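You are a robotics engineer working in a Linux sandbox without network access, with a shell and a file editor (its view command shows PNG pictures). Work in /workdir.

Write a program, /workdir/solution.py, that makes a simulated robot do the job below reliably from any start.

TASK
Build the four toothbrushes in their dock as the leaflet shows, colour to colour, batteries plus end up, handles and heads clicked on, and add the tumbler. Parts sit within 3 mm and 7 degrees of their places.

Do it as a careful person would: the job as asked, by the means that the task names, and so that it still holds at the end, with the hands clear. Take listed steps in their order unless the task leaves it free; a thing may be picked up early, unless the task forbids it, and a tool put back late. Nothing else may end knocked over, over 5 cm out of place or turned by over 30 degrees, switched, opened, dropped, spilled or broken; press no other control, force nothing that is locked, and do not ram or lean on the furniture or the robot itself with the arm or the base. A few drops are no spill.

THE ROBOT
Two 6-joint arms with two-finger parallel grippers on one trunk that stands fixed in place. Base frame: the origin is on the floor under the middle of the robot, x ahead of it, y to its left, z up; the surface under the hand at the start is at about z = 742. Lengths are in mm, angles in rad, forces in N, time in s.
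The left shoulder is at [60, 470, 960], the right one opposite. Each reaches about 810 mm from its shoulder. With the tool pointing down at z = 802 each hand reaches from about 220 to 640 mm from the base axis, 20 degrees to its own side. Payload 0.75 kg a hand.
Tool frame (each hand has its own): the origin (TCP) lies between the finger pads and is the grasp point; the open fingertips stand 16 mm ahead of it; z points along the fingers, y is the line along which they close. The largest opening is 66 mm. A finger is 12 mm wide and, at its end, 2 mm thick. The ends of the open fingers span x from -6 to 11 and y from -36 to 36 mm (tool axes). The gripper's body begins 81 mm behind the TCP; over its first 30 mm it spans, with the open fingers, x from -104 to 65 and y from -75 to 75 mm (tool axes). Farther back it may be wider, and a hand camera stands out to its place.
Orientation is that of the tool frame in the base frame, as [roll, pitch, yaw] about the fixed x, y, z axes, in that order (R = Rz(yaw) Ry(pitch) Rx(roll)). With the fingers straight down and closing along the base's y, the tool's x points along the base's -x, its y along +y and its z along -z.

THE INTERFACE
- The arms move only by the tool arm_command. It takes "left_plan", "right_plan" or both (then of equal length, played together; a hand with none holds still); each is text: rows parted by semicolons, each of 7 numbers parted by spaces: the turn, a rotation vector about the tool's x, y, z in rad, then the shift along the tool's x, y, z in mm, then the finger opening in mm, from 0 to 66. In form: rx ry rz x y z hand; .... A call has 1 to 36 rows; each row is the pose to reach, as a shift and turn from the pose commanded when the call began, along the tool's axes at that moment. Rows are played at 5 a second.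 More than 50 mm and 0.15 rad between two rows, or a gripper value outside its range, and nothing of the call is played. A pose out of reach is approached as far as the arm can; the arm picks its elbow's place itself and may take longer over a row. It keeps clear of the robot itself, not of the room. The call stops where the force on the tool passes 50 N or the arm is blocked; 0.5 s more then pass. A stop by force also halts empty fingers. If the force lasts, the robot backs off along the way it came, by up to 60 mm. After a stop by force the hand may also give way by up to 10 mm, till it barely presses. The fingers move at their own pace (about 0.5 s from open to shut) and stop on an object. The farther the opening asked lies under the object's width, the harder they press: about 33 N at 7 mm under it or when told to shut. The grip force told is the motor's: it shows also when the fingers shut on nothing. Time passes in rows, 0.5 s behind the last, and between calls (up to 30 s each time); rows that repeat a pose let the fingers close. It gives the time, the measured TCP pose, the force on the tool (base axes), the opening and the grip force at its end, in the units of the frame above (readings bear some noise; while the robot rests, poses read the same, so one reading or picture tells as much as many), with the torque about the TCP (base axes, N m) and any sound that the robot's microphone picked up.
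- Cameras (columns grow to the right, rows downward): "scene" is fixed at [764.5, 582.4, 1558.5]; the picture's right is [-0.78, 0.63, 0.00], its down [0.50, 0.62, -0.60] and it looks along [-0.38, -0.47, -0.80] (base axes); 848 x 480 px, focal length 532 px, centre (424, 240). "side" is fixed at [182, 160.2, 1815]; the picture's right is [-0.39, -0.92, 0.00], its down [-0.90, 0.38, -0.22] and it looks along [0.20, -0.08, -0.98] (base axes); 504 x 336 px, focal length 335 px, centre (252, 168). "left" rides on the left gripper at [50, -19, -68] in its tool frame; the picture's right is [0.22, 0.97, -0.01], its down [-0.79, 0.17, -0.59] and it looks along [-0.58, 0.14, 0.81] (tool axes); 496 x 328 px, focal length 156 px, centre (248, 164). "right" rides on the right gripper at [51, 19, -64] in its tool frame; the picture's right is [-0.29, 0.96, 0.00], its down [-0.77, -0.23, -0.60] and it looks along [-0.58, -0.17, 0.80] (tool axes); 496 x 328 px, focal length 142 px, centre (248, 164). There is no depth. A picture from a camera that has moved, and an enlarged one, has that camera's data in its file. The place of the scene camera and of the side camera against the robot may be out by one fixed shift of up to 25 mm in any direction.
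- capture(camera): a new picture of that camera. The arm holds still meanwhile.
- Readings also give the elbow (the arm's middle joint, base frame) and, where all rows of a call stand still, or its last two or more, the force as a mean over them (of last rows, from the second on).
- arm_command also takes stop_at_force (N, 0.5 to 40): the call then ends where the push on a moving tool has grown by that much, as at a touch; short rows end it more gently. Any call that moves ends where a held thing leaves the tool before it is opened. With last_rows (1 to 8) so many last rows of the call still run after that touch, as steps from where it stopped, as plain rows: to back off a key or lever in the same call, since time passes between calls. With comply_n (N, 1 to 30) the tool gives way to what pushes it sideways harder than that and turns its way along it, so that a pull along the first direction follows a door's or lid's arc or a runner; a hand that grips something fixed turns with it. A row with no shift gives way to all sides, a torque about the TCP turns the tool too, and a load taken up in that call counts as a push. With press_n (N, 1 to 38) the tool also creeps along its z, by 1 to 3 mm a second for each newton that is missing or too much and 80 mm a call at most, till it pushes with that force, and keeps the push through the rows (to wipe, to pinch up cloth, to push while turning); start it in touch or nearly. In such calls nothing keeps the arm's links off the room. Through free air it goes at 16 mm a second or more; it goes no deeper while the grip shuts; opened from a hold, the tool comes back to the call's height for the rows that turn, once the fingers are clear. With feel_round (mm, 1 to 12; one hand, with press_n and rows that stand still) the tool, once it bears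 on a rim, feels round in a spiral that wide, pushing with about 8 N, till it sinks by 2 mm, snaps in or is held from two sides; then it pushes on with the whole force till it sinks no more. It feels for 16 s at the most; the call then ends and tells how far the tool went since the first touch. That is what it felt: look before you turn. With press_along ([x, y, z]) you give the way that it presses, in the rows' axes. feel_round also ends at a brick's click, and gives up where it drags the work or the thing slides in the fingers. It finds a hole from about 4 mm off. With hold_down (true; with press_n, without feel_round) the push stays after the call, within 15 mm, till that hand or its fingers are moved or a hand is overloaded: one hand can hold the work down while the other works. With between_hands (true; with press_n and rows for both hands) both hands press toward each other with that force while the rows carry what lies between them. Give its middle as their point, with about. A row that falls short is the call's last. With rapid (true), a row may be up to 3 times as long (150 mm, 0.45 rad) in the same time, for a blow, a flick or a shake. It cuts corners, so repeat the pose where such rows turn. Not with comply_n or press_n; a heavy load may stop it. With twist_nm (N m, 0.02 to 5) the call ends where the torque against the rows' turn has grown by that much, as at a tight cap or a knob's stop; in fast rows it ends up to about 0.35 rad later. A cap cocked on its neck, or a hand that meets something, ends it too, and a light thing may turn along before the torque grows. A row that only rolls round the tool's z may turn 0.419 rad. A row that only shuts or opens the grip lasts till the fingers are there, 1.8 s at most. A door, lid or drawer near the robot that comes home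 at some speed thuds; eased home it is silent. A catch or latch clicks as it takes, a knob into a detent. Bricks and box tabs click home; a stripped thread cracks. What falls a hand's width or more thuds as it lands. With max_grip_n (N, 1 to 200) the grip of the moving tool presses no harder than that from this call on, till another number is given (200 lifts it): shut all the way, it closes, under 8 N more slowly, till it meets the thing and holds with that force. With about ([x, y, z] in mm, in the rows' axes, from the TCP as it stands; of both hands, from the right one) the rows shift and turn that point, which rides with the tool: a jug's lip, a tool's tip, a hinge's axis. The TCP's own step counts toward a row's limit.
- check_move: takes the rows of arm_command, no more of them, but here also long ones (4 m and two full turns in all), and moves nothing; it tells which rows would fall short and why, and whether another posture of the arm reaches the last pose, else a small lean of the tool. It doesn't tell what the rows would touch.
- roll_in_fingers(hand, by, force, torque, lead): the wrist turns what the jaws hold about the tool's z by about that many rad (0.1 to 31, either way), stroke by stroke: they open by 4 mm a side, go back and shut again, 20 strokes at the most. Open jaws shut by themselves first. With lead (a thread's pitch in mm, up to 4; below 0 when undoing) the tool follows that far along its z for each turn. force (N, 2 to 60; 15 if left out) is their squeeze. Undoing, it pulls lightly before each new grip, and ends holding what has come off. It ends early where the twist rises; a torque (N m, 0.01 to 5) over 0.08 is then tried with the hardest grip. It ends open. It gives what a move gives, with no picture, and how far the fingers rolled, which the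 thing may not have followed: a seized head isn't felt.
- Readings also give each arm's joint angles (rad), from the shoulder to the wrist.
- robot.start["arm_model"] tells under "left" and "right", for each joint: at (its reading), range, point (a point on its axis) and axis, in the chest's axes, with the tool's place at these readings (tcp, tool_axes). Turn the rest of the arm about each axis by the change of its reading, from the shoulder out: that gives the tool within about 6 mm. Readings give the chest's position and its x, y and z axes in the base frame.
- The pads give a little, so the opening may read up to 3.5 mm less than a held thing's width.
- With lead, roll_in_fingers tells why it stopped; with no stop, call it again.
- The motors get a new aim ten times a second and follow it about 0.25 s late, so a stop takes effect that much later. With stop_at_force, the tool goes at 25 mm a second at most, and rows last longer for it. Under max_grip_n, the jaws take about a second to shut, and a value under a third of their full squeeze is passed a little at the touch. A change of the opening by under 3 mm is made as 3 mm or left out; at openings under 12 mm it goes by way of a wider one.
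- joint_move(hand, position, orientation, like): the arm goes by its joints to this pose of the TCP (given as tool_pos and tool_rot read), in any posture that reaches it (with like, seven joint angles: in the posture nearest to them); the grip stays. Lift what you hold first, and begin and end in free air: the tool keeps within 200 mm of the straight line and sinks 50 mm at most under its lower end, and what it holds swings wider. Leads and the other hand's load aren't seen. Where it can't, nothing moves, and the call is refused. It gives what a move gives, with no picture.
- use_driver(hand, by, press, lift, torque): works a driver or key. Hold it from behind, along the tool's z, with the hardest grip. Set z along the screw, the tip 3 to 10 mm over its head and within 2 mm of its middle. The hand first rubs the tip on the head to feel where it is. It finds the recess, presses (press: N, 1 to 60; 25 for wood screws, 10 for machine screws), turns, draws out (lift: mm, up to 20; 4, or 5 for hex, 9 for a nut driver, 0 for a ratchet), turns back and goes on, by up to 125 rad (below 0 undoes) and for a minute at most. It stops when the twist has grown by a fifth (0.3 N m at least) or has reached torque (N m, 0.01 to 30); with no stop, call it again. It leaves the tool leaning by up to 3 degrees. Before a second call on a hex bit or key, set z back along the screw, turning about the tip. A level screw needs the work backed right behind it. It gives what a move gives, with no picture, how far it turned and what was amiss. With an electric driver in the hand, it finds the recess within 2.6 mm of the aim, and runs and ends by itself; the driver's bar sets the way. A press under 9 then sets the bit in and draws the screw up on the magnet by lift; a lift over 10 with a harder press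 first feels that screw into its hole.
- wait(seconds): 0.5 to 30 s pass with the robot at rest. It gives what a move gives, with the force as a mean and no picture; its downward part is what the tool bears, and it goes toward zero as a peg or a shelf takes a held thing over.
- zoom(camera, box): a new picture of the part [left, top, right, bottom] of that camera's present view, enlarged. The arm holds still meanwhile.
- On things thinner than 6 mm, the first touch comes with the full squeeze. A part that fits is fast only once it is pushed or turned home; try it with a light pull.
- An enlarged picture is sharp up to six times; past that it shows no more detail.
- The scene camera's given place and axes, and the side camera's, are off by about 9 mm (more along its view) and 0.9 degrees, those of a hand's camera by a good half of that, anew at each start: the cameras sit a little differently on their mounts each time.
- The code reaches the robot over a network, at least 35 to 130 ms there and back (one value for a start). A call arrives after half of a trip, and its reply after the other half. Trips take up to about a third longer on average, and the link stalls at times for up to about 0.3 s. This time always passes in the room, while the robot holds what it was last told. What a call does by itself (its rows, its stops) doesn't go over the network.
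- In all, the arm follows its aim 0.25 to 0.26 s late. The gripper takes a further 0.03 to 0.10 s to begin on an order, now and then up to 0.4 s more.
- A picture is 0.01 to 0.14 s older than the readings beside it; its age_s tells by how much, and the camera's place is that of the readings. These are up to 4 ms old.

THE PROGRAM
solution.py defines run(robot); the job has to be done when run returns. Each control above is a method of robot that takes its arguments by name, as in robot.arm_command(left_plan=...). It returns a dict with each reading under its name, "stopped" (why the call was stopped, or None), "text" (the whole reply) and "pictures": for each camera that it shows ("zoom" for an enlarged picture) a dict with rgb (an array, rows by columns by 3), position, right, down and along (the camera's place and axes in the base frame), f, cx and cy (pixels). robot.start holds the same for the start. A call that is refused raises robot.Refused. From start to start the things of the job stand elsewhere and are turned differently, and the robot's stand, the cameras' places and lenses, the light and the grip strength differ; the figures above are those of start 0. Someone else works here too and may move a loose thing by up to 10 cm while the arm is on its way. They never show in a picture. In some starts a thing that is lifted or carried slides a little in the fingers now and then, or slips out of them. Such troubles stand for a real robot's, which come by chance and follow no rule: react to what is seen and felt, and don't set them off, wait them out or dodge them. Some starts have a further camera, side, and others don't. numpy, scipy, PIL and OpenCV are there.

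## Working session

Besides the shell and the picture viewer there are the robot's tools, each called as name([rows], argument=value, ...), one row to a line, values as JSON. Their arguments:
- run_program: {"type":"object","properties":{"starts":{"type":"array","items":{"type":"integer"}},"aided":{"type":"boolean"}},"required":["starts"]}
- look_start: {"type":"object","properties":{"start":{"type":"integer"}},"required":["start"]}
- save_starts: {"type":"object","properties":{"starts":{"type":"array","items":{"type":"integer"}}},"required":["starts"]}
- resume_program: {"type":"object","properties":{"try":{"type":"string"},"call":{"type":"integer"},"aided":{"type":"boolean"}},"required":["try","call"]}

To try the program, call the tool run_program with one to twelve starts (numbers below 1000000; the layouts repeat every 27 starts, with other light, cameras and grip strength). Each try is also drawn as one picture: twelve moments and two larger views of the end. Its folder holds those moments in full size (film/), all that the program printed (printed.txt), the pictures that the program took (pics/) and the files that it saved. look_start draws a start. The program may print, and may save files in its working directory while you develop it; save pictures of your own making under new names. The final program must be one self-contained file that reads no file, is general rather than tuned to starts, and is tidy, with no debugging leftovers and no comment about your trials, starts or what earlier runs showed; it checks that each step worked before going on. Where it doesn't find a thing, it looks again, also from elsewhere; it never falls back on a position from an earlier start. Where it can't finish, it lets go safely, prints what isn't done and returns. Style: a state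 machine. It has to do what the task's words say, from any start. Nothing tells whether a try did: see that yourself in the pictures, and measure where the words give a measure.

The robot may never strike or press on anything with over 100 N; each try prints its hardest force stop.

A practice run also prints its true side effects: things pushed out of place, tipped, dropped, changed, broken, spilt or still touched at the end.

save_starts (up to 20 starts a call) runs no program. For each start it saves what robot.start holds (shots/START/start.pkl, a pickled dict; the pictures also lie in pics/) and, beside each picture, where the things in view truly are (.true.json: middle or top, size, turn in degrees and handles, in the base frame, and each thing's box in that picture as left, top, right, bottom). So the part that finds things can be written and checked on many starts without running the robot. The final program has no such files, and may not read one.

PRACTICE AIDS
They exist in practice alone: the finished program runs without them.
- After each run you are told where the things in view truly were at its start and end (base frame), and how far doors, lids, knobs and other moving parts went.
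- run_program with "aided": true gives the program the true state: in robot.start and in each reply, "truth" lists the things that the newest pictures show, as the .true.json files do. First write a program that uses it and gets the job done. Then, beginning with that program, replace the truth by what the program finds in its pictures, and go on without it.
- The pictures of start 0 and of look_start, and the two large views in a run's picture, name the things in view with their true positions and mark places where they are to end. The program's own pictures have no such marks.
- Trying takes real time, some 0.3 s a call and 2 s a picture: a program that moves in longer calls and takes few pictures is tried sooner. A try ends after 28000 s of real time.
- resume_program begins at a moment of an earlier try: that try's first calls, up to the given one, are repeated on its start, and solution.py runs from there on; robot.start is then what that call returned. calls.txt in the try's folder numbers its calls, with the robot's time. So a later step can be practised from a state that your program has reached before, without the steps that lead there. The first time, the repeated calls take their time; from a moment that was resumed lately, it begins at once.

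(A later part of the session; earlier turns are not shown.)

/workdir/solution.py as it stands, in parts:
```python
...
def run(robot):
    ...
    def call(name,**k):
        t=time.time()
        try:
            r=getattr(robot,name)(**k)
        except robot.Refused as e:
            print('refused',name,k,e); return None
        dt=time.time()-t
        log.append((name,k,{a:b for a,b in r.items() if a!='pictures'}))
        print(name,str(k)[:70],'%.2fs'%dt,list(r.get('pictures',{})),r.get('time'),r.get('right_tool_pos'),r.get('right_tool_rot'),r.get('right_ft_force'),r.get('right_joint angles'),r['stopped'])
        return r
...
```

```bash
cd /workdir; mkdir -p src dev; cat > src/a_kin.py <<'E'
import math
import re

import cv2
import numpy as np
from scipy import ndimage
from scipy.spatial.transform import Rotation

# ----------------------------------------------------------------------------
# Geometry and arm kinematics (mm, rad; poses are 4 x 4 matrices)
# ----------------------------------------------------------------------------

UP = np.array([0.0, 0.0, 1.0])


def unit(v):
    v = np.asarray(v, float)
    return v / np.maximum(np.linalg.norm(v, axis=-1, keepdims=True), 1e-12)


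def wrap(angle):
    return (angle + np.pi) % (2 * np.pi) - np.pi


def exp_rot(v):
    return Rotation.from_rotvec(np.array(v, float)).as_matrix()


def log_rot(R):
    return Rotation.from_matrix(np.array(R)).as_rotvec()


def axis_rot(axis, angle):
    """Rotations about a coordinate axis (0, 1, 2), for an array of angles."""
    angle = np.asarray(angle, float)
    i, j = (axis + 1) % 3, (axis + 2) % 3
    R = np.zeros(angle.shape + (3, 3))
    R[..., axis, axis] = 1.0
    R[..., i, i] = R[..., j, j] = np.cos(angle)
    R[..., j, i] = np.sin(angle)
    R[..., i, j] = -R[..., j, i]
    return R


def pose(R=np.eye(3), p=np.zeros(3)):
    R, p = np.asarray(R, float), np.asarray(p, float)
    T = np.zeros(np.broadcast_shapes(R.shape[:-2], p.shape[:-1]) + (4, 4))
    T[..., :3, :3], T[..., :3, 3], T[..., 3, 3] = R, p, 1.0
    return T


def inverse(T):
    Rt = np.swapaxes(T[..., :3, :3], -1, -2)
    return pose(Rt, -(Rt @ T[..., :3, 3:])[..., 0])


def apply(T, points):
    return np.asarray(points, float) @ np.swapaxes(T[..., :3, :3], -1, -2) + (
        T[..., None, :3, 3] if T.ndim > 2 else T[:3, 3])


def shifted(T, by):
    """The pose moved by a vector of the base frame."""
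    return pose(T[..., :3, :3], T[..., :3, 3] + by)


def between(A, B, t):
    turn = log_rot(A[:3, :3].T @ B[:3, :3])
    return pose(A[:3, :3] @ exp_rot(turn * t), A[:3, 3] + t * (B[:3, 3] - A[:3, 3]))


def gap_between(A, B):
    """Distance and angle between two poses."""
    return (float(np.linalg.norm(A[:3, 3] - B[:3, 3])),
            float(np.linalg.norm(log_rot(A[:3, :3].T @ B[:3, :3]))))


class Kinematics:
    """Waist, shoulder, elbow and a ball wrist, measured from the robot's arm model."""

    def __init__(self, model, chest):
        used = [0, 1, 3, 4, 5, 6]
        points = np.array(model["point"])[used]
        at = np.array(model["at"])[used]
        self.low, self.high = np.array(model["range"])[used].T
        self.sign = float(np.sign(model["axis"][0][2]))
        self.shoulder = points[1] + np.round(chest)
        upper = points[2] - points[1]
        self.upper = float(np.linalg.norm(upper))
        self.crank = math.acos(upper[2] / self.upper) * np.sign(
            upper[:2] @ [math.cos(at[0]), self.sign * math.sin(at[0])]) - at[1]
        self.fore = float(np.linalg.norm(points[4] - points[2]))
        self.hand = float(np.linalg.norm(np.array(model["tcp"]) - points[4]))

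    def frames(self, q):
        """Tool pose, joint axes and a point on each axis."""
        q, s = np.asarray(q, float), self.sign
        waist = axis_rot(2, s * q[..., 0])
        upper = waist @ axis_rot(1, q[..., 1] + self.crank)
        fore = waist @ axis_rot(1, q[..., 1] + q[..., 2])
        rolled = fore @ axis_rot(2, s * q[..., 3])
        tool = rolled @ axis_rot(1, q[..., 4]) @ axis_rot(2, s * q[..., 5])
        elbow = self.shoulder + self.upper * upper[..., 2]
        wrist = elbow + self.fore * fore[..., 2]
        shoulder = np.broadcast_to(self.shoulder, elbow.shape)
        axes = np.stack([s * waist[..., 2], waist[..., 1], waist[..., 1], s * fore[..., 2],
                         rolled[..., 1], s * tool[..., 2]], -2)
        points = np.stack([shoulder, shoulder, elbow, wrist, wrist, wrist], -2)
        return pose(tool, wrist + self.hand * tool[..., 2]), axes, points

    def forward(self, q):
        return self.frames(q)[0]

    def jacobian(self, q):
        """Rows: shift of the TCP, then turn, both in base axes."""
        T, axes, points = self.frames(q)
        return np.vstack([np.cross(axes, T[:3, 3] - points).T, axes.T])

    def solve(self, T, flipped=False):
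        """Joint angles for tool poses; NaN where the wrist is out of reach."""
        s = self.sign
        w = T[..., :3, 3] - self.hand * T[..., :3, 2] - self.shoulder
        heading = np.arctan2(w[..., 1], w[..., 0])
        bend = ((w ** 2).sum(-1) - self.upper ** 2 - self.fore ** 2) / (2 * self.upper * self.fore)
        elbow = np.arccos(np.where(np.abs(bend) <= 1, bend, np.nan))
        shoulder = np.arctan2(np.hypot(w[..., 0], w[..., 1]), w[..., 2]) - np.arctan2(
            self.fore * np.sin(elbow), self.upper + self.fore * np.cos(elbow))
        fore = axis_rot(2, heading) @ axis_rot(1, shoulder + elbow)
        W = np.swapaxes(fore, -1, -2) @ T[..., :3, :3]
        f = -1.0 if flipped else 1.0
        return np.stack([s * heading, shoulder - self.crank, elbow + self.crank,
                         s * np.arctan2(f * W[..., 1, 2], f * W[..., 0, 2]),
                         f * np.arccos(np.clip(W[..., 2, 2], -1, 1)),
                         s * np.arctan2(f * W[..., 2, 1], -f * W[..., 2, 0])], -1)

    def slack(self, q):
        """How far the joints are from their limits (negative if out of range or reach)."""
        return np.nan_to_num(np.minimum(q - self.low, self.high - q), nan=-1.0).min(-1)


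def read_pose(reply, side):
    return pose(Rotation.from_euler("xyz", reply[side + "_tool_rot"]).as_matrix(),
                reply[side + "_tool_pos"])
E
cat > dev/an1.py <<'E'
import sys; sys.path.insert(0,'/workdir/src')
from a_kin import *
import pickle
np.set_printoptions(precision=1,suppress=True,linewidth=200)
for s in (0,1,2):
  S=pickle.load(open(f'/workdir/shots/{s}/start.pkl','rb'))
  for side in ('left','right'):
    K=Kinematics(S['arm_model'][side],S['chest position'])
    print(K.upper,K.fore,K.hand,K.crank,K.shoulder, 1000*(K.solve(read_pose(S,side))-np.array(S[side+'_joint angles'])[[0,1,3,4,5,6]]))
log=pickle.load(open('/workdir/runs/003_start1/log.pkl','rb'))
C=pose(Rotation.from_euler('xyz',[np.pi,0,np.pi]).as_matrix(),[350,-200,950])
out=[]
for n,k,r in log[2:]:
    if n=='arm_command':
        v=np.array(k['right_plan'].split(),float); C=C@pose(exp_rot(v[:3]),v[3:6])
    if 'time' not in r: continue
    qc=K.solve(C); q=K.solve(read_pose(r,'right'))
    tau=K.jacobian(q).T@np.r_[np.array(r['right_ft_force'])/1000,r['right_wrist_torque']]
    out.append(np.r_[qc,q,tau])
out=np.array(out)
try:
    import matplotlib; print('mpl')
except Exception as e: print(e)
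np.save('/workdir/dev/o.npy',out)
E
python3 dev/an1.py; pip list 2>/dev/null | head -30; which gcc g++ cc
```

```text
305.87482733955073 299.9884831122688 199.73156986315408 0.19596832806462283 [ 60. 470. 960.] [ 0.5  0.6  0.4 -1.1 -0.9  0.9]
305.83466121419264 299.9545798950234 199.72596225829028 0.19616105189372107 [  60. -470.  960.] [ 1.8 -0.7  1.7 -1.7 -0.7  1.1]
305.82499897817377 300.0501624728772 199.7336726743891 0.1960703355187341 [ 60. 470. 960.] [ 0.3  0.   1.  -1.5 -1.4  1.4]
305.8554887524499 300.000766665687 199.72776471988067 0.19587617562158138 [  60. -470.  960.] [ 0.4  0.2 -0.2 -0.5 -1.6  1.7]
305.8475927647625 300.02563223831396 199.72375922758914 0.19604681858697787 [ 60. 470. 960.] [-1.1 -0.2  2.  -0.8 -2.5  0.2]
305.8447481975128 300.05942744729754 199.73407320735237 0.19584630414116655 [  60. -470.  960.] [-0.   1.5 -1.1 -0.7  0.7  0.3]
No module named 'matplotlib'which: no gcc in (/usr/local/sbin:/usr/local/bin:/usr/sbin:/usr/bin:/sbin:/bin)
which: no g++ in (/usr/local/sbin:/usr/local/bin:/usr/sbin:/usr/bin:/sbin:/bin)
which: no cc in (/usr/local/sbin:/usr/local/bin:/usr/sbin:/usr/bin:/sbin:/bin)
```

```bash
cd /workdir; ls runs/003_start1/pics; python3 - <<'E'
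from PIL import Image
import glob
f=sorted(glob.glob('runs/003_start1/pics/*_zoom.png'))
M=Image.new('RGB',(1696,480))
M.paste(Image.open(f[1]),(0,0)); M.paste(Image.open(f[2]),(848,0)); M.save('v/a.png')
print(Image.open(f[0]).size, open(f[0][:-3]+'json').read())
E
```

```text
000_left.json
000_left.png
000_right.json
000_right.png
000_scene.json
000_scene.png
000_side.json
000_side.png
074_right.json
074_right.png
075_zoom.json
075_zoom.png
076_zoom.json
076_zoom.png
077_zoom.json
077_zoom.png
078_side.json
078_side.png
(496, 328) {"position": [296.9, -181.1, 1001.7], "right": [0.2735, 0.9616, -0.0203], "down": [0.7385, -0.1963, 0.6451], "along": [0.6163, -0.1914, -0.7639], "f": 503.2, "cx": 241.4, "cy": 209.9, "age_s": 0.123}
```

View /workdir/v/a.png

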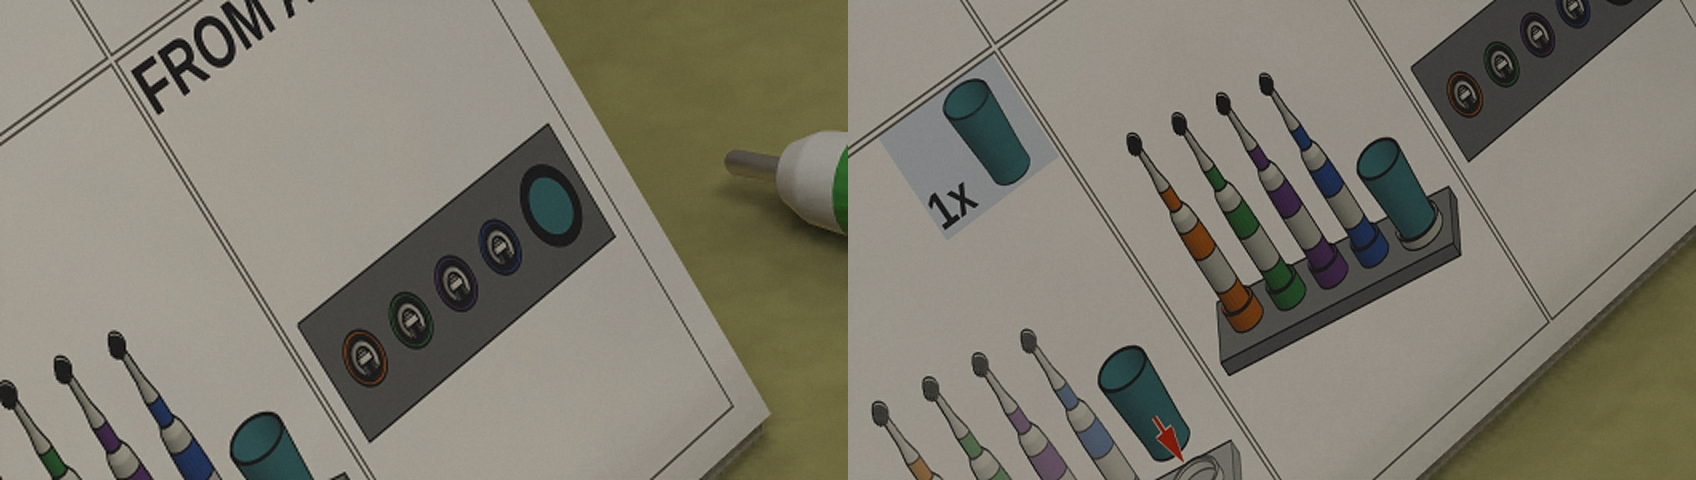

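```bash
cd /workdir; cat > dev/plot.py <<'E'
import numpy as np, cv2
COL=[(200,60,0),(0,0,220),(0,150,0),(160,0,160),(0,140,200),(90,90,90),(0,0,0),(200,200,0)]
def panel(series,title='',w=400,h=260,line=True,xl=None,yl=None):
    im=np.full((h,w,3),255,np.uint8)
    X=np.concatenate([np.asarray(s[0],float) for s in series]);Y=np.concatenate([np.asarray(s[1],float) for s in series])
    x0,x1=xl or (np.nanmin(X),np.nanmax(X)+1e-9);y0,y1=yl or (np.nanmin(Y),np.nanmax(Y)+1e-9)
    fx=lambda x:(40+(np.asarray(x)-x0)/(x1-x0)*(w-50)); fy=lambda y:(h-20-(np.asarray(y)-y0)/(y1-y0)*(h-40))
    def ticks(a,b):
        st=10**np.floor(np.log10((b-a)/2)); st*= 5 if (b-a)/st>15 else 2 if (b-a)/st>7 else 1
        return np.arange(np.ceil(a/st)*st,b,st)
    for t in ticks(x0,x1): cv2.line(im,(int(fx(t)),20),(int(fx(t)),h-20),(225,)*3); cv2.putText(im,'%g'%round(t,6),(int(fx(t))-10,h-6),0,.35,(0,0,0))
    for t in ticks(y0,y1): cv2.line(im,(40,int(fy(t))),(w-10,int(fy(t))),(225,)*3); cv2.putText(im,'%g'%round(t,6),(2,int(fy(t))+4),0,.35,(0,0,0))
    for i,(x,y) in enumerate(series):
        P=np.c_[fx(x),fy(y)]; P=P[np.isfinite(P).all(1)].round().astype(np.int32)
        if line: cv2.polylines(im,[P],False,COL[i%8],1,cv2.LINE_AA)
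        for p in P: cv2.circle(im,tuple(map(int,p)),2 if len(P)<400 else 1,COL[i%8],-1)
    cv2.putText(im,title,(45,14),0,.45,(0,0,0))
    return im
def grid(ims,n,path):
    h=max(i.shape[0] for i in ims); w=max(i.shape[1] for i in ims)
    M=np.full((h*((len(ims)+n-1)//n),w*n,3),255,np.uint8)
    for k,i in enumerate(ims): M[(k//n)*h:(k//n)*h+i.shape[0],(k%n)*w:(k%n)*w+i.shape[1]]=i
    cv2.imwrite(path,M)
E
cd dev; python3 - <<'E'
from plot import *
o=np.load('o.npy'); n=np.arange(len(o))
ims=[panel([(n,1000*(o[:,j]-o[0,j])),(n,1000*(o[:,6+j]-o[0,j]))],f'j{j} cmd, read') for j in (0,1,2,4)]
ims+=[panel([(1000*(o[:,6+j]-o[:,j]),o[:,12+j])],f'j{j} tau vs read-cmd',line=False) for j in (0,1,2,4)]
grid(ims,4,'../v/a.png')
E
```

```text
(no output)
```

View /workdir/v/a.png

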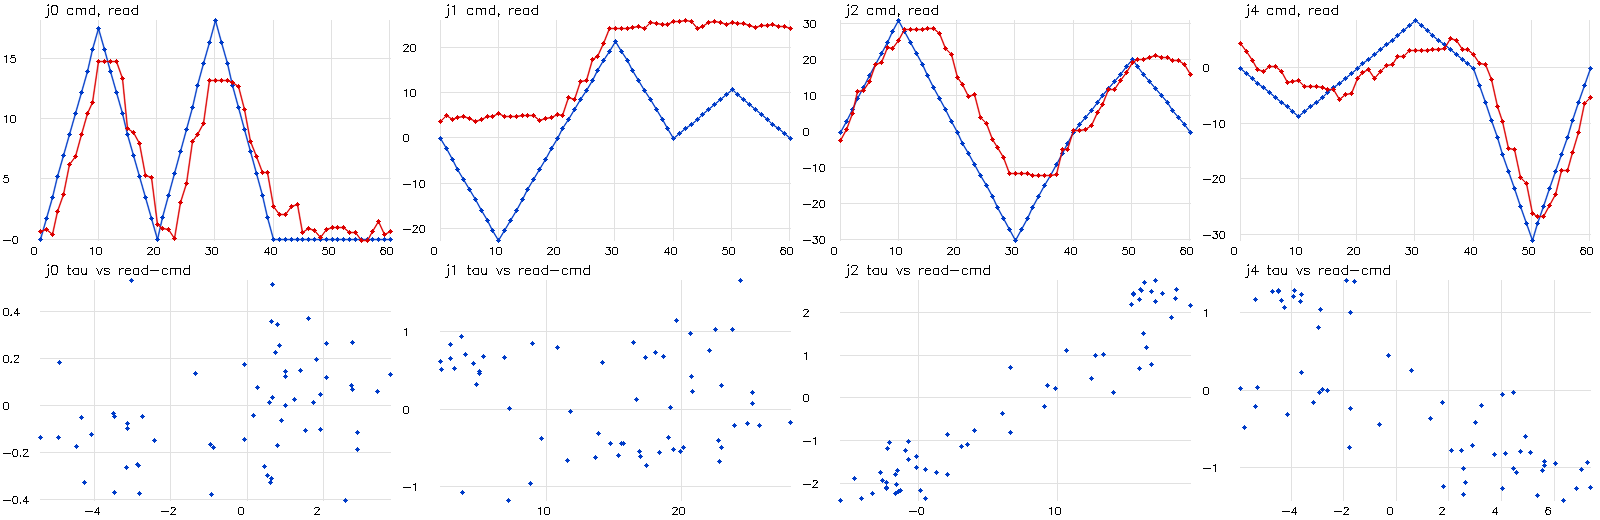

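```bash
cd /workdir; cat > dev/logger.py <<'E'

import pickle, time, os, traceback
class Logged:
    def __init__(self, robot):
        self._r=robot; self.start=robot.start; self.Refused=robot.Refused; self.log=[('start',{},self._strip(robot.start,0))]; self.n=0
    def _strip(self,r,n):
        d={a:b for a,b in r.items() if a!='pictures'}
        d['pictures']={}
        for c,p in r.get('pictures',{}).items():
            d['pictures'][c]={a:b for a,b in p.items() if a!='rgb'}
        return d
    def __getattr__(self,name):
        def f(**k):
            try: r=getattr(self._r,name)(**k)
            except self.Refused as e:
                print('REFUSED',name,str(k)[:200],e); raise
            self.n+=1
            self.log.append((name,k,self._strip(r,self.n)))
            return r
        return f
    def note(self,name,**k): self.log.append(('note:'+name,k,{}))
    def save(self): pickle.dump(self.log,open('log.pkl','wb'))
E
cat > dev/exp1.py <<'E'

class Arm0:
    def __init__(s,robot,side):
        s.robot=robot; s.side=side; s.K=Kinematics(robot.start['arm_model'][side],robot.start['chest position']); s.open=66; s.r=robot.start
    def jm(s,T):
        s.r=s.robot.joint_move(hand=s.side,position=[float(v) for v in T[:3,3]],orientation=[float(v) for v in Rotation.from_matrix(T[:3,:3]).as_euler('xyz')]); s.C=T
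        s.robot.note('cmd',side=s.side,C=s.C)
    def play(s,Ts,**k):
        for i in range(0,len(Ts),36):
            rows=[]
            for T in Ts[i:i+36]:
                D=inverse(s.C)@T
                rows.append('%.6f %.6f %.6f %.3f %.3f %.3f %.1f'%(*log_rot(D[:3,:3]),*D[:3,3],s.open))
            s.r=s.robot.arm_command(**{s.side+'_plan':'; '.join(rows)},**k); s.C=T
            if s.r['stopped']: print('stopped',s.r['stopped'])
            s.robot.note('cmd',side=s.side,C=s.C)
    def jpath(s,q1,v=45,w=0.14):
        q0=s.K.solve(s.C); n=1
        while True:
            t=np.linspace(0,1,n+1); t=0.5*t+0.5*(3*t**2-2*t**3)
            Ts=s.K.forward(q0+(q1-q0)*t[:,None])
            g=np.array([gap_between(a,b) for a,b in zip(Ts,Ts[1:])])
            if g[:,0].max()<v and g[:,1].max()<w: return Ts[1:]
            n+=1
    def line(s,T,v=30,**k):
        d,a=gap_between(s.C,T); n=int(max(d/v,a/0.12))+1
        s.play([between(s.C,T,(i+1)/n) for i in range(n)],**k)
BODY=np.array([[0,0,16],[0,36,16],[0,-36,16],[65,30,-66],[65,-30,-66],[-104,25,-92],[-104,-25,-92],[20,75,-81],[20,-75,-81],[-30,75,-81],[-30,-75,-81],[-115,0,-120],[0,0,-200]])
def run(robot):
    robot=Logged(robot)
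    try: main(robot)
    except Exception: traceback.print_exc()
    robot.save()
def main(robot):
    rng=np.random.default_rng(1)
    dock=[t for t in robot.start['truth'] if 'dock' in t['name']][0]; z0=dock['foot_top_z'][0]
    arms={s:Arm0(robot,s) for s in ('left','right')}
    park={s:a.K.forward([0.0,-0.3,1.7,0,1.7,0]) for s,a in arms.items()}
    for s,a in arms.items(): a.jm(park[s])
    for c in robot.start['pictures']: robot.capture(camera=c)
    for s,a in arms.items():
        p=robot.start['pictures'][s]; X=inverse(read_pose(robot.start,s))@pose(np.c_[p['right'],p['down'],p['along']],p['position'])
        def safe(Ts):
            P=apply(Ts,BODY)
            return P[...,2].min()>z0+125 and (P[...,0]-0.4*(P[...,2]-z0)).max()<500 and P[...,0].min()>150
        a.play(a.jpath(np.array([0.7,0.1,1.5,0,1.5,0.5])))
        n=0
        while n<36:
            q=rng.uniform([0.3,-0.3,0.5,-1.2,0.35,-2.8],[1.4,1.15,2.3,1.2,1.9,2.8])
            T=a.K.forward(q); Cm=T@X
            d=apply(inverse(Cm),dock['centre'])
            if not(120<d[2]<300 and abs(d[0]/d[2])<0.5 and -0.7<d[1]/d[2]<-0.1 and safe(T)): continue
            path=a.jpath(q)
            if not safe(path) or len(path)>21: continue
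            a.open=[66,40,26,14][n%4]
            a.play(path); n+=1
            robot.zoom(camera=s,box=[100,0,396,196])
            if n%12==0:
                for j in range(6):
                    for sg in (1,-1):
                        q2=q.copy(); q2[j]+=sg*0.05
                        a.play([a.K.forward(q2)]*3+[a.K.forward((q+q2)/2),T]); robot.zoom(camera=s,box=[100,0,396,196])
        a.play(a.jpath(np.r_[a.K.solve(a.C)[0],0.0,1.4,0,1.5,a.K.solve(a.C)[5]/2]))
        a.jm(park[s])
E
cat src/a_kin.py dev/logger.py dev/exp1.py > solution.py
```

```text
(no output)
```

run_program(starts=[0,1,6], aided=true)

```text
start 0: the program ran to its end; ended at 373 s after 300 calls; force stops 0; side effects: none; picture: runs/004_start0/film.png
truly, at the start (base frame, mm): toothbrush dock middle [366.0, -22.0, 759.0], turned -81.0 degrees; orange battery barrel middle [258.0, 176.0, 764.0], turned 24.0 degrees; battery middle [618.0, 312.0, 768.0], turned -140.0 degrees; green battery barrel middle [312.0, 230.0, 764.0], turned -35.0 degrees; battery middle [366.0, 389.0, 768.0], turned 170.0 degrees; purple battery barrel middle [237.0, 447.0, 764.0], turned 21.0 degrees; battery middle [479.0, 9.0, 768.0], turned -65.0 degrees; blue battery barrel middle [570.0, 445.0, 764.0], turned 138.0 degrees; battery middle [398.0, 266.0, 768.0], turned 128.0 degrees; rinsing tumbler middle [474.0, 111.0, 780.0], turned 51.0 degrees; orange motor handle middle [484.0, -225.0, 754.0], turned -170.0 degrees; orange brush head middle [331.0, -275.0, 791.0], turned -109.0 degrees; green motor handle middle [560.0, -149.0, 754.0], turned -104.0 degrees; green brush head middle [330.0, -243.0, 791.0], turned -104.0 degrees; purple motor handle middle [555.0,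 -352.0, 754.0], turned 158.0 degrees; purple brush head middle [317.0, -355.0, 791.0], turned -110.0 degrees
truly, at the end (base frame, mm): toothbrush dock middle [366.0, -22.0, 759.0], turned -81.0 degrees; orange battery barrel middle [258.0, 176.0, 764.0], turned 24.0 degrees; battery middle [618.0, 312.0, 768.0], turned -140.0 degrees; green battery barrel middle [312.0, 230.0, 764.0], turned -35.0 degrees; battery middle [366.0, 389.0, 768.0], turned 170.0 degrees; purple battery barrel middle [237.0, 447.0, 764.0], turned 21.0 degrees; battery middle [479.0, 9.0, 768.0], turned -65.0 degrees; blue battery barrel middle [570.0, 445.0, 764.0], turned 138.0 degrees; battery middle [398.0, 266.0, 768.0], turned 128.0 degrees; rinsing tumbler middle [474.0, 111.0, 780.0], turned 51.0 degrees; orange motor handle middle [484.0, -225.0, 754.0], turned -170.0 degrees; orange brush head middle [331.0, -275.0, 791.0], turned -109.0 degrees; green motor handle middle [560.0, -149.0, 754.0], turned -104.0 degrees; green brush head middle [330.0, -243.0, 791.0], turned -104.0 degrees; purple motor handle middle [555.0, -352.0, 754.0], turned 158.0 degrees; purple brush head middle [317.0, -355.0, 791.0], turned -110.0 degrees

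start 1: the program ran to its end; ended at 350 s after 300 calls; force stops 0; side effects: none; picture: runs/004_start1/film.png
truly, at the start (base frame, mm): toothbrush dock middle [385.0, -59.0, 758.0], turned -103.0 degrees; orange battery barrel middle [466.0, 140.0, 763.0], turned 57.0 degrees; battery middle [388.0, 187.0, 766.0], turned 1.0 degrees; green battery barrel middle [351.0, 410.0, 763.0], turned 35.0 degrees; battery middle [629.0, 255.0, 766.0], turned -106.0 degrees; purple battery barrel middle [378.0, 327.0, 763.0], turned 49.0 degrees; battery middle [563.0, -4.0, 766.0], turned 174.0 degrees; blue battery barrel middle [483.0, 365.0, 763.0], turned -37.0 degrees; battery middle [336.0, 171.0, 766.0], turned -38.0 degrees; rinsing tumbler middle [524.0, -229.0, 778.0], turned 101.0 degrees; orange motor handle middle [442.0, -536.0, 754.0], turned -52.0 degrees; orange brush head middle [286.0, -325.0, 788.0], turned -62.0 degrees; green motor handle middle [606.0, -352.0, 754.0], turned -92.0 degrees; green brush head middle [269.0, -291.0, 788.0], turned -58.0 degrees; purple motor handle middle [516.0, -116.0, 754.0], turned 81.0 degrees; purple brush head middle [347.0, -356.0, 788.0], turned -65.0 degrees
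truly, at the end (base frame, mm): toothbrush dock middle [385.0, -59.0, 758.0], turned -103.0 degrees; orange battery barrel middle [466.0, 140.0, 763.0], turned 57.0 degrees; battery middle [388.0, 187.0, 766.0], turned 1.0 degrees; green battery barrel middle [351.0, 410.0, 763.0], turned 35.0 degrees; battery middle [629.0, 255.0, 766.0], turned -106.0 degrees; purple battery barrel middle [378.0, 327.0, 763.0], turned 49.0 degrees; battery middle [563.0, -4.0, 766.0], turned 174.0 degrees; blue battery barrel middle [483.0, 365.0, 763.0], turned -37.0 degrees; battery middle [336.0, 171.0, 766.0], turned -38.0 degrees; rinsing tumbler middle [524.0, -229.0, 778.0], turned 101.0 degrees; orange motor handle middle [442.0, -536.0, 754.0], turned -52.0 degrees; orange brush head middle [286.0, -325.0, 788.0], turned -62.0 degrees; green motor handle middle [606.0, -352.0, 754.0], turned -92.0 degrees; green brush head middle [269.0, -291.0, 788.0], turned -58.0 degrees; purple motor handle middle [516.0, -116.0, 754.0], turned 81.0 degrees; purple brush head middle [347.0, -356.0, 788.0], turned -65.0 degrees

start 6: the program ran to its end; ended at 376 s after 300 calls; force stops 0; side effects: none; picture: runs/004_start6/film.png
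truly, at the start (base frame, mm): toothbrush dock middle [346.0, 33.0, 751.0], turned 94.0 degrees; orange battery barrel middle [472.0, 169.0, 757.0], turned 42.0 degrees; battery middle [306.0, 459.0, 760.0], turned 177.0 degrees; green battery barrel middle [578.0, 261.0, 757.0], turned 171.0 degrees; battery middle [521.0, 169.0, 760.0], turned 79.0 degrees; purple battery barrel middle [235.0, 270.0, 757.0], turned 90.0 degrees; battery middle [500.0, 120.0, 760.0], turned 62.0 degrees; blue battery barrel middle [526.0, 359.0, 757.0], turned 4.0 degrees; battery middle [618.0, 369.0, 760.0], turned -163.0 degrees; rinsing tumbler middle [407.0, 277.0, 773.0], turned -90.0 degrees; orange motor handle middle [640.0, -330.0, 746.0], turned 58.0 degrees; orange brush head middle [367.0, -299.0, 783.0], turned -53.0 degrees; green motor handle middle [464.0, -199.0, 746.0], turned 14.0 degrees; green brush head middle [312.0, -223.0, 783.0], turned -53.0 degrees; purple motor handle middle [442.0, 39.0, 746.0], turned -154.0 degrees; purple brush head middle [340.0, -261.0, 783.0], turned -53.0 degrees
truly, at the end (base frame, mm): toothbrush dock middle [346.0, 33.0, 751.0], turned 94.0 degrees; orange battery barrel middle [472.0, 169.0, 757.0], turned 42.0 degrees; battery middle [306.0, 459.0, 760.0], turned 177.0 degrees; green battery barrel middle [578.0, 261.0, 757.0], turned 171.0 degrees; battery middle [521.0, 169.0, 760.0], turned 79.0 degrees; purple battery barrel middle [235.0, 270.0, 757.0], turned 90.0 degrees; battery middle [500.0, 120.0, 760.0], turned 62.0 degrees; blue battery barrel middle [526.0, 359.0, 757.0], turned 4.0 degrees; battery middle [618.0, 369.0, 760.0], turned -163.0 degrees; rinsing tumbler middle [407.0, 277.0, 773.0],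 turned -90.0 degrees; orange motor handle middle [640.0, -330.0, 746.0], turned 58.0 degrees; orange brush head middle [367.0, -299.0, 783.0], turned -53.0 degrees; green motor handle middle [464.0, -199.0, 746.0], turned 14.0 degrees; green brush head middle [312.0, -223.0, 783.0], turned -53.0 degrees; purple motor handle middle [442.0, 39.0, 746.0], turned -154.0 degrees; purple brush head middle [340.0, -261.0, 783.0], turned -53.0 degrees
```

```bash
cd /workdir; ls runs; df -h . | tail -1; du -sh runs/*
```

```text
002_start1
003_start1
004_start0
004_start1
004_start6
/dev/vda        252G  1.6G   80G   2% /
16M	runs/002_start1
7.0M	runs/003_start1
39M	runs/004_start0
40M	runs/004_start1
40M	runs/004_start6
```

```bash
cd /workdir/dev; cat > common.py <<'E'
import sys,glob,pickle,json,os
sys.path.insert(0,'/workdir/src'); sys.path.insert(0,'/workdir')
import numpy as np, cv2
np.set_printoptions(precision=2,suppress=True,linewidth=200)
from plot import *
def load(run):
    d=glob.glob(f'/workdir/runs/{run}')[0]
    log=pickle.load(open(d+'/log.pkl','rb'))
    files=sorted([f for f in glob.glob(d+'/pics/*.png') if not os.path.basename(f).startswith('000_')],key=lambda f:int(os.path.basename(f).split('_')[0]))
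    i=0
    for n,k,r in log:
        for c,p in r.get('pictures',{}).items():
            if n=='start': p['file']=f'{d}/pics/000_{c}.png'
            elif 'saved' in p: p['file']=d+'/'+p['saved']
            else:
                p['file']=files[i] if i<len(files) else None; i+=1
    return log
def withrgb(p):
    return dict(p,rgb=cv2.imread(p['file'])[:,:,::-1].copy())
E
cat > an2.py <<'E'
from common import *
from a_kin import *
ims=[]
for run in ('004_start0','004_start1','004_start6'):
    log=load(run); S=log[0][2]
    D={}
    for side in ('left','right'):
        K=Kinematics(S['arm_model'][side],S['chest position']); rows=[]
        for i,(n,k,r) in enumerate(log):
            if n=='note:cmd' and k['side']==side:
                r=log[i-1][2]; qc=K.solve(k['C']); q=K.solve(read_pose(r,side))
                T,ax,pt=K.frames(q)
                ms=[(0.8,pt[1]+0.67*(pt[2]-pt[1]),2),(0.85,pt[2]+0.63*(pt[3]-pt[2]),3),(0.75,apply(T,[-20,0,-110]),6)]
                g=sum(np.array([np.cross(c-pt[j],[0,0,-9.81*m])@ax[j]/1000*(j<nj) for j in range(6)]) for m,c,nj in ms)
                rows.append(np.r_[1000*(q-qc),g,1000*(q-np.array(r[side+'_joint angles'])[[0,1,3,4,5,6]])])
        D[side]=np.array(rows); print(D[side][:,12:].std(0))
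    ims+=[panel([(D[s][:,6+j] if j else np.arange(len(D[s])),D[s][:,j]) for s in D],f'{run} j{j} read-cmd vs g',w=300,h=230,line=False) for j in range(6)]
grid(ims,6,'../v/a.png')
log=load('004_start0'); P=[r['pictures']['zoom']['file'] for n,k,r in log if n=='zoom']
log=load('004_start6'); Q=[r['pictures']['zoom']['file'] for n,k,r in log if n=='zoom']
grid([cv2.imread(f) for f in (P[1],P[3],P[74],Q[2],Q[75],Q[79])],3,'../v/b.png')
E
python3 an2.py
```

```text
[0.67 1.01 1.45 1.21 1.37 1.33]
[0.63 1.1  1.85 1.28 1.67 1.39]
[0.7  0.83 1.52 1.53 1.53 1.72]
[0.68 1.14 1.72 1.23 1.56 1.37]
[0.66 0.71 0.99 1.08 1.13 1.19]
[0.77 0.89 1.35 1.52 1.49 1.57]
```

View /workdir/v/a.png

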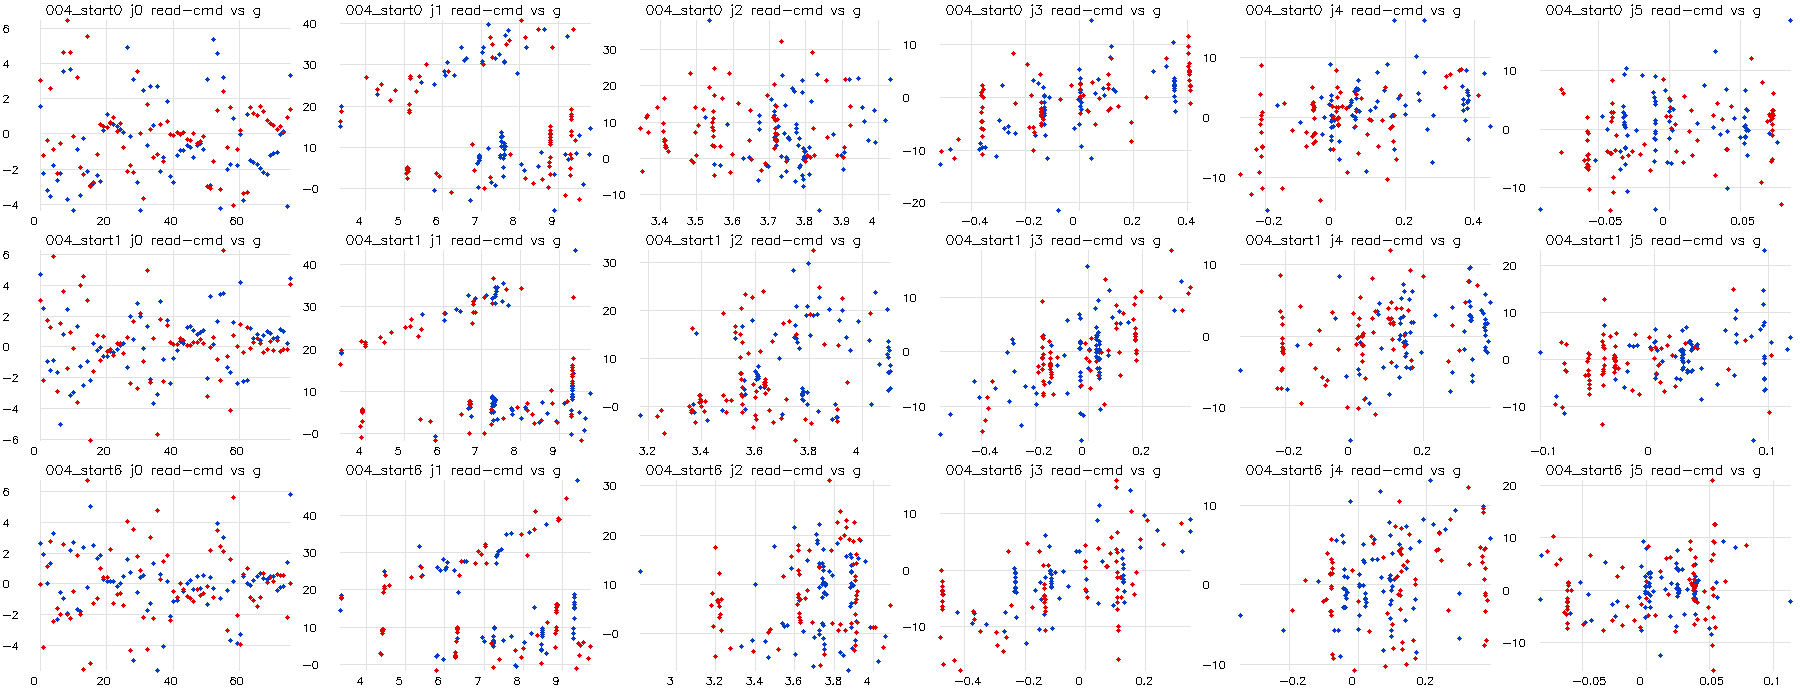

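View /workdir/v/b.png

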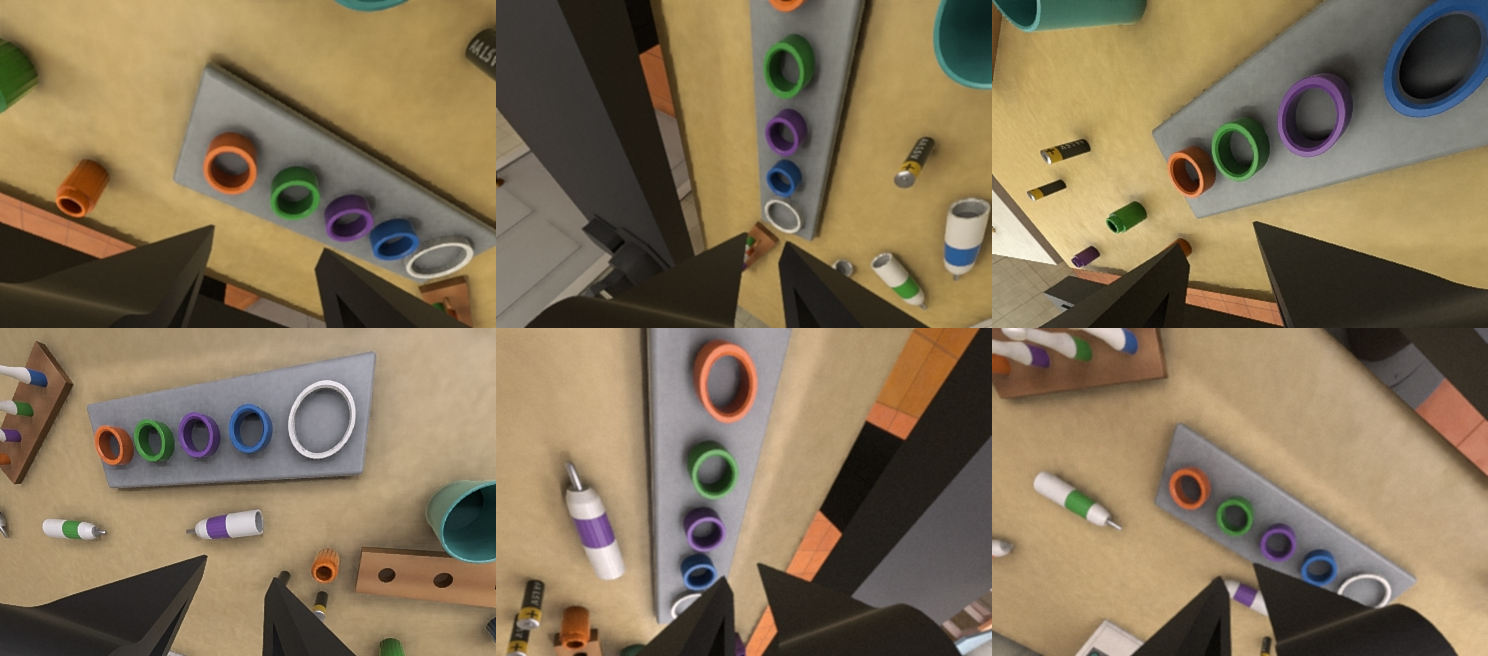

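```bash
cd /workdir; sed -n '1,/^def main/p' dev/exp1.py | head -n -1 > dev/exp_base.py; cat > dev/exp2.py <<'E'
def main(robot):
    rng=np.random.default_rng(1)
    truth=robot.start['truth']
    dock=[t for t in truth if 'dock' in t['name']][0]; z0=dock['foot_top_z'][0]
    arms={s:Arm0(robot,s) for s in ('left','right')}
    park={s:a.K.forward([0.0,-0.3,1.7,0,1.7,0]) for s,a in arms.items()}
    sc=robot.start['pictures']['scene']; CS=pose(np.c_[sc['right'],sc['down'],sc['along']],sc['position'])
    def zoom(cam,C,P,k):
        p=robot.start['pictures'][cam]; d=apply(inverse(C),P); u=p['cx']+p['f']*d[0]/d[2]; v=p['cy']+p['f']*d[1]/d[2]
        w,h=p['cx']/k,p['cy']/k; u=np.clip(u,w,2*p['cx']-w); v=np.clip(v,h,2*p['cy']-h)
        robot.zoom(camera=cam,box=[int(u-w),int(v-h),int(u+w),int(v+h)])
    for t in truth:
        robot.note('scenepart',t=t); zoom('scene',CS,t['centre'],6 if 'dock' not in t['name'] else 3.5)
    for s,a in arms.items(): a.jm(park[s])
    for s,a in arms.items():
        p=robot.start['pictures'][s]; X=inverse(read_pose(robot.start,s))@pose(np.c_[p['right'],p['down'],p['along']],p['position'])
        def safe(Ts):
            P=apply(Ts,BODY)
            return P[...,2].min()>z0+120 and (P[...,0]-0.4*(P[...,2]-z0)).max()<530 and P[...,0].min()>150
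        a.play(a.jpath(np.array([0.5,0.1,1.5,0,1.5,0.5])))
        if (s=='left')==(CS[1,3]>0):
          for ax,sg in ((0,1),(0,-1),(1,1),(1,-1)):
            P=np.array([400,250*np.sign(CS[1,3]),1000]); d=unit(CS[:3,3]-P)*sg; best=None
            for ang in np.arange(0,6.28,0.1):
                z=exp_rot(d*ang)@unit(np.cross(d,UP)); R=np.c_[d,np.cross(z,d),z] if ax==0 else np.c_[np.cross(d,z),d,z]
                T=pose(R,P+60*z); q=a.K.solve(T)
                if a.K.slack(q)>0.1 and q[4]>0.3 and abs(q[3])<2 and safe(a.jpath(q)) and (best is None or z[2]<best[0]): best=(z[2],q)
            if best is None: continue
            a.open=30; a.play(a.jpath(best[1])); robot.note('grip',side=s,ax=ax,sg=sg); zoom('scene',CS,P-40*a.C[:3,2],1.9)
        for t in truth:
            if 'dock' in t['name'] or (t['centre'][1]>0)!=(s=='left'): continue
            c=np.array(t['centre']); n=0
            q=rng.uniform([-0.6,-0.5,0.5,-1.2,0.35,-2.8],[1.4,1.15,2.5,1.2,1.9,2.8],(60000,6)); T=a.K.forward(q); Cm=T@X
            d=apply(inverse(Cm),c[None])[:,0]
            ok=(d[:,2]>90)&(d[:,2]<200)&(abs(d[:,0]/d[:,2])<0.4)&(d[:,1]/d[:,2]<-0.3)&(d[:,1]/d[:,2]>-0.7)
            for i in np.where(ok)[0]:
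                if not safe(T[i]): continue
                path=a.jpath(q[i])
                if not safe(path) or (n and len(path)>22): continue
                a.open=66; a.play(path); n+=1
                robot.note('handpart',t=t,side=s); zoom(s,read_pose(a.r,s)@X,c,3)
                if n==4: break
        a.play(a.jpath(np.r_[a.K.solve(a.C)[0],0.0,1.4,0,1.5,a.K.solve(a.C)[5]/2]))
        a.play(a.jpath(a.K.solve(pose(axis_rot(1,np.pi),[350,380*(1 if s=='left' else -1),z0+150]))))
        for o in (66,45,25,12,0):
            a.open=o; a.play([a.C]*3); robot.note('fingers',side=s); robot.capture(camera=s); robot.zoom(camera=s,box=[130,90,366,246])
        a.jm(park[s])
E
cat src/a_kin.py dev/logger.py dev/exp_base.py dev/exp2.py > solution.py
```

```text
(no output)
```

run_program(starts=[12,2], aided=true)

```text
start 12: the program ran to its end; ended at 258 s after 177 calls; force stops 0; side effects: none; picture: runs/005_start12/film.png
truly, at the start (base frame, mm): toothbrush dock middle [395.0, -15.0, 758.0], turned -77.0 degrees; orange battery barrel middle [513.0, 226.0, 764.0], turned -179.0 degrees; battery middle [245.0, 63.0, 767.0], turned -174.0 degrees; green battery barrel middle [233.0, 108.0, 764.0], turned 74.0 degrees; battery middle [289.0, -35.0, 767.0], turned -123.0 degrees; purple battery barrel middle [457.0, 378.0, 764.0], turned 24.0 degrees; battery middle [278.0, 429.0, 767.0], turned -4.0 degrees; blue battery barrel middle [251.0, 376.0, 764.0], turned -58.0 degrees; battery middle [508.0, 342.0, 767.0], turned -162.0 degrees; rinsing tumbler middle [551.0, -22.0, 780.0], turned 104.0 degrees; orange motor handle middle [455.0, 99.0, 753.0], turned 19.0 degrees; orange brush head middle [310.0, -327.0, 791.0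], turned -91.0 degrees; green motor handle middle [534.0, -167.0, 753.0], turned -130.0 degrees; green brush head middle [311.0, -226.0, 791.0], turned -91.0 degrees; purple motor handle middle [700.0, -327.0, 753.0], turned -140.0 degrees; purple brush head middle [310.0, -276.0, 791.0], turned -91.0 degrees
truly, at the end (base frame, mm): toothbrush dock middle [395.0, -15.0, 758.0], turned -77.0 degrees; orange battery barrel middle [513.0, 226.0, 764.0], turned -179.0 degrees; battery middle [245.0, 63.0, 767.0], turned -174.0 degrees; green battery barrel middle [233.0, 108.0, 764.0], turned 74.0 degrees; battery middle [289.0, -35.0, 767.0], turned -123.0 degrees; purple battery barrel middle [457.0, 378.0, 764.0], turned 24.0 degrees; battery middle [278.0, 429.0, 767.0], turned -4.0 degrees; blue battery barrel middle [251.0, 376.0, 764.0], turned -58.0 degrees; battery middle [508.0, 342.0, 767.0], turned -162.0 degrees; rinsing tumbler middle [551.0, -22.0, 780.0], turned 104.0 degrees; orange motor handle middle [455.0, 99.0, 753.0], turned 19.0 degrees; orange brush head middle [310.0, -327.0, 791.0], turned -91.0 degrees; green motor handle middle [534.0, -167.0, 753.0], turned -130.0 degrees; green brush head middle [311.0, -226.0, 791.0], turned -91.0 degrees; purple motor handle middle [700.0, -327.0, 753.0], turned -140.0 degrees; purple brush head middle [310.0, -276.0, 791.0], turned -91.0 degrees

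start 2: the program ran to its end; ended at 233 s after 171 calls; force stops 0; side effects: none; picture: runs/005_start2/film.png
truly, at the start (base frame, mm): toothbrush dock middle [402.0, 121.0, 755.0], turned -170.0 degrees; orange battery barrel middle [226.0, 470.0, 759.0], turned -132.0 degrees; battery middle [202.0, 571.0, 762.0], turned 111.0 degrees; green battery barrel middle [565.0, 477.0, 759.0], turned 7.0 degrees; battery middle [548.0, 214.0, 762.0], turned 160.0 degrees; purple battery barrel middle [401.0, 263.0, 759.0], turned 73.0 degrees; battery middle [283.0, 296.0, 762.0], turned 58.0 degrees; blue battery barrel middle [448.0, 200.0, 759.0], turned 47.0 degrees; battery middle [257.0, 180.0, 762.0], turned -126.0 degrees; rinsing tumbler middle [266.0, 345.0, 774.0], turned -148.0 degrees; orange motor handle middle [453.0, -129.0, 750.0], turned 16.0 degrees; orange brush head middle [314.0, -191.0, 784.0], turned -92.0 degrees; green motor handle middle [535.0, 5.0, 750.0], turned -3.0 degrees; green brush head middle [317.0, -89.0, 784.0], turned -92.0 degrees; purple motor handle middle [479.0, 261.0, 750.0], turned 128.0 degrees; purple brush head middle [315.0, -140.0, 784.0], turned -92.0 degrees
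truly, at the end (base frame, mm): toothbrush dock middle [402.0, 121.0, 755.0], turned -170.0 degrees; orange battery barrel middle [226.0, 470.0, 759.0], turned -132.0 degrees; battery middle [202.0, 571.0, 762.0], turned 111.0 degrees; green battery barrel middle [565.0, 477.0, 759.0], turned 7.0 degrees; battery middle [548.0, 214.0, 762.0], turned 160.0 degrees; purple battery barrel middle [401.0, 263.0, 759.0], turned 73.0 degrees; battery middle [283.0, 296.0, 762.0], turned 58.0 degrees; blue battery barrel middle [448.0, 200.0, 759.0], turned 47.0 degrees; battery middle [257.0, 180.0, 762.0], turned -126.0 degrees; rinsing tumbler middle [266.0, 345.0, 774.0], turned -148.0 degrees; orange motor handle middle [453.0, -129.0, 750.0], turned 16.0 degrees; orange brush head middle [314.0, -191.0, 784.0], turned -92.0 degrees; green motor handle middle [535.0, 5.0, 750.0], turned -3.0 degrees; green brush head middle [317.0, -89.0, 784.0], turned -92.0 degrees; purple motor handle middle [479.0, 261.0, 750.0], turned 128.0 degrees; purple brush head middle [315.0, -140.0, 784.0], turned -92.0 degrees
```

```bash
cd /workdir/dev; cat > an3.py <<'E'
from common import *
from a_kin import *
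def rectify(p,O,ex,ey,xr,yr,res,step,label=1):
    C=pose(np.c_[p['right'],p['down'],p['along']],p['position'])
    xs=np.arange(xr[0],xr[1],res); ys=np.arange(yr[1],yr[0],-res)
    P=O+xs[None,:,None]*ex+ys[:,None,None]*ey
    d=apply(inverse(C),P); u=p['cx']+p['f']*d[...,0]/d[...,2]-.5; v=p['cy']+p['f']*d[...,1]/d[...,2]-.5
    im=cv2.remap(cv2.imread(p['file']),u.astype('f4'),v.astype('f4'),cv2.INTER_CUBIC)
    im=(255*(im/255.)**0.6).astype('u1'); o=im.copy()
    for x in np.arange(np.ceil(xr[0]/step)*step,xr[1],step):
        X=int((x-xr[0])/res); cv2.line(o,(X,0),(X,len(ys)),(255,255,0)); 
        if (x/step)%label==0: cv2.putText(im,'%d'%x,(X-8,10),0,.33,(0,0,255));cv2.putText(o,'%d'%x,(X-8,10),0,.33,(0,0,255))
    for y in np.arange(np.ceil(yr[0]/step)*step,yr[1],step):
        Y=int((yr[1]-y)/res); cv2.line(o,(0,Y),(len(xs),Y),(255,255,0))
        if (y/step)%label==0: cv2.putText(im,'%d'%y,(0,Y+4),0,.33,(0,0,255));cv2.putText(o,'%d'%y,(0,Y+4),0,.33,(0,0,255))
    return cv2.addWeighted(im,.75,o,.25,0)
if __name__=='__main__':
  ims=[]
  for run in ('005_start12','005_start2'):
    log=load(run)
    for i,(n,k,r) in enumerate(log):
        if n=='note:grip':
            T=read_pose(log[i-2][2],k['side']); p=log[i+1][2]['pictures']['zoom']; print(run,k)
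            ims.append(rectify(p,T[:3,3],T[:3,1-k['ax']],-T[:3,2],(-140,110),(-35,235),0.55,20))
  grid(ims[:6],3,'../v/a.png')
E
python3 an3.py
```

```text
005_start12 {'side': 'left', 'ax': 0, 'sg': 1}
005_start12 {'side': 'left', 'ax': 0, 'sg': -1}
005_start12 {'side': 'left', 'ax': 1, 'sg': 1}
005_start12 {'side': 'left', 'ax': 1, 'sg': -1}
005_start2 {'side': 'right', 'ax': 0, 'sg': 1}
005_start2 {'side': 'right', 'ax': 0, 'sg': -1}
005_start2 {'side': 'right', 'ax': 1, 'sg': 1}
005_start2 {'side': 'right', 'ax': 1, 'sg': -1}
```

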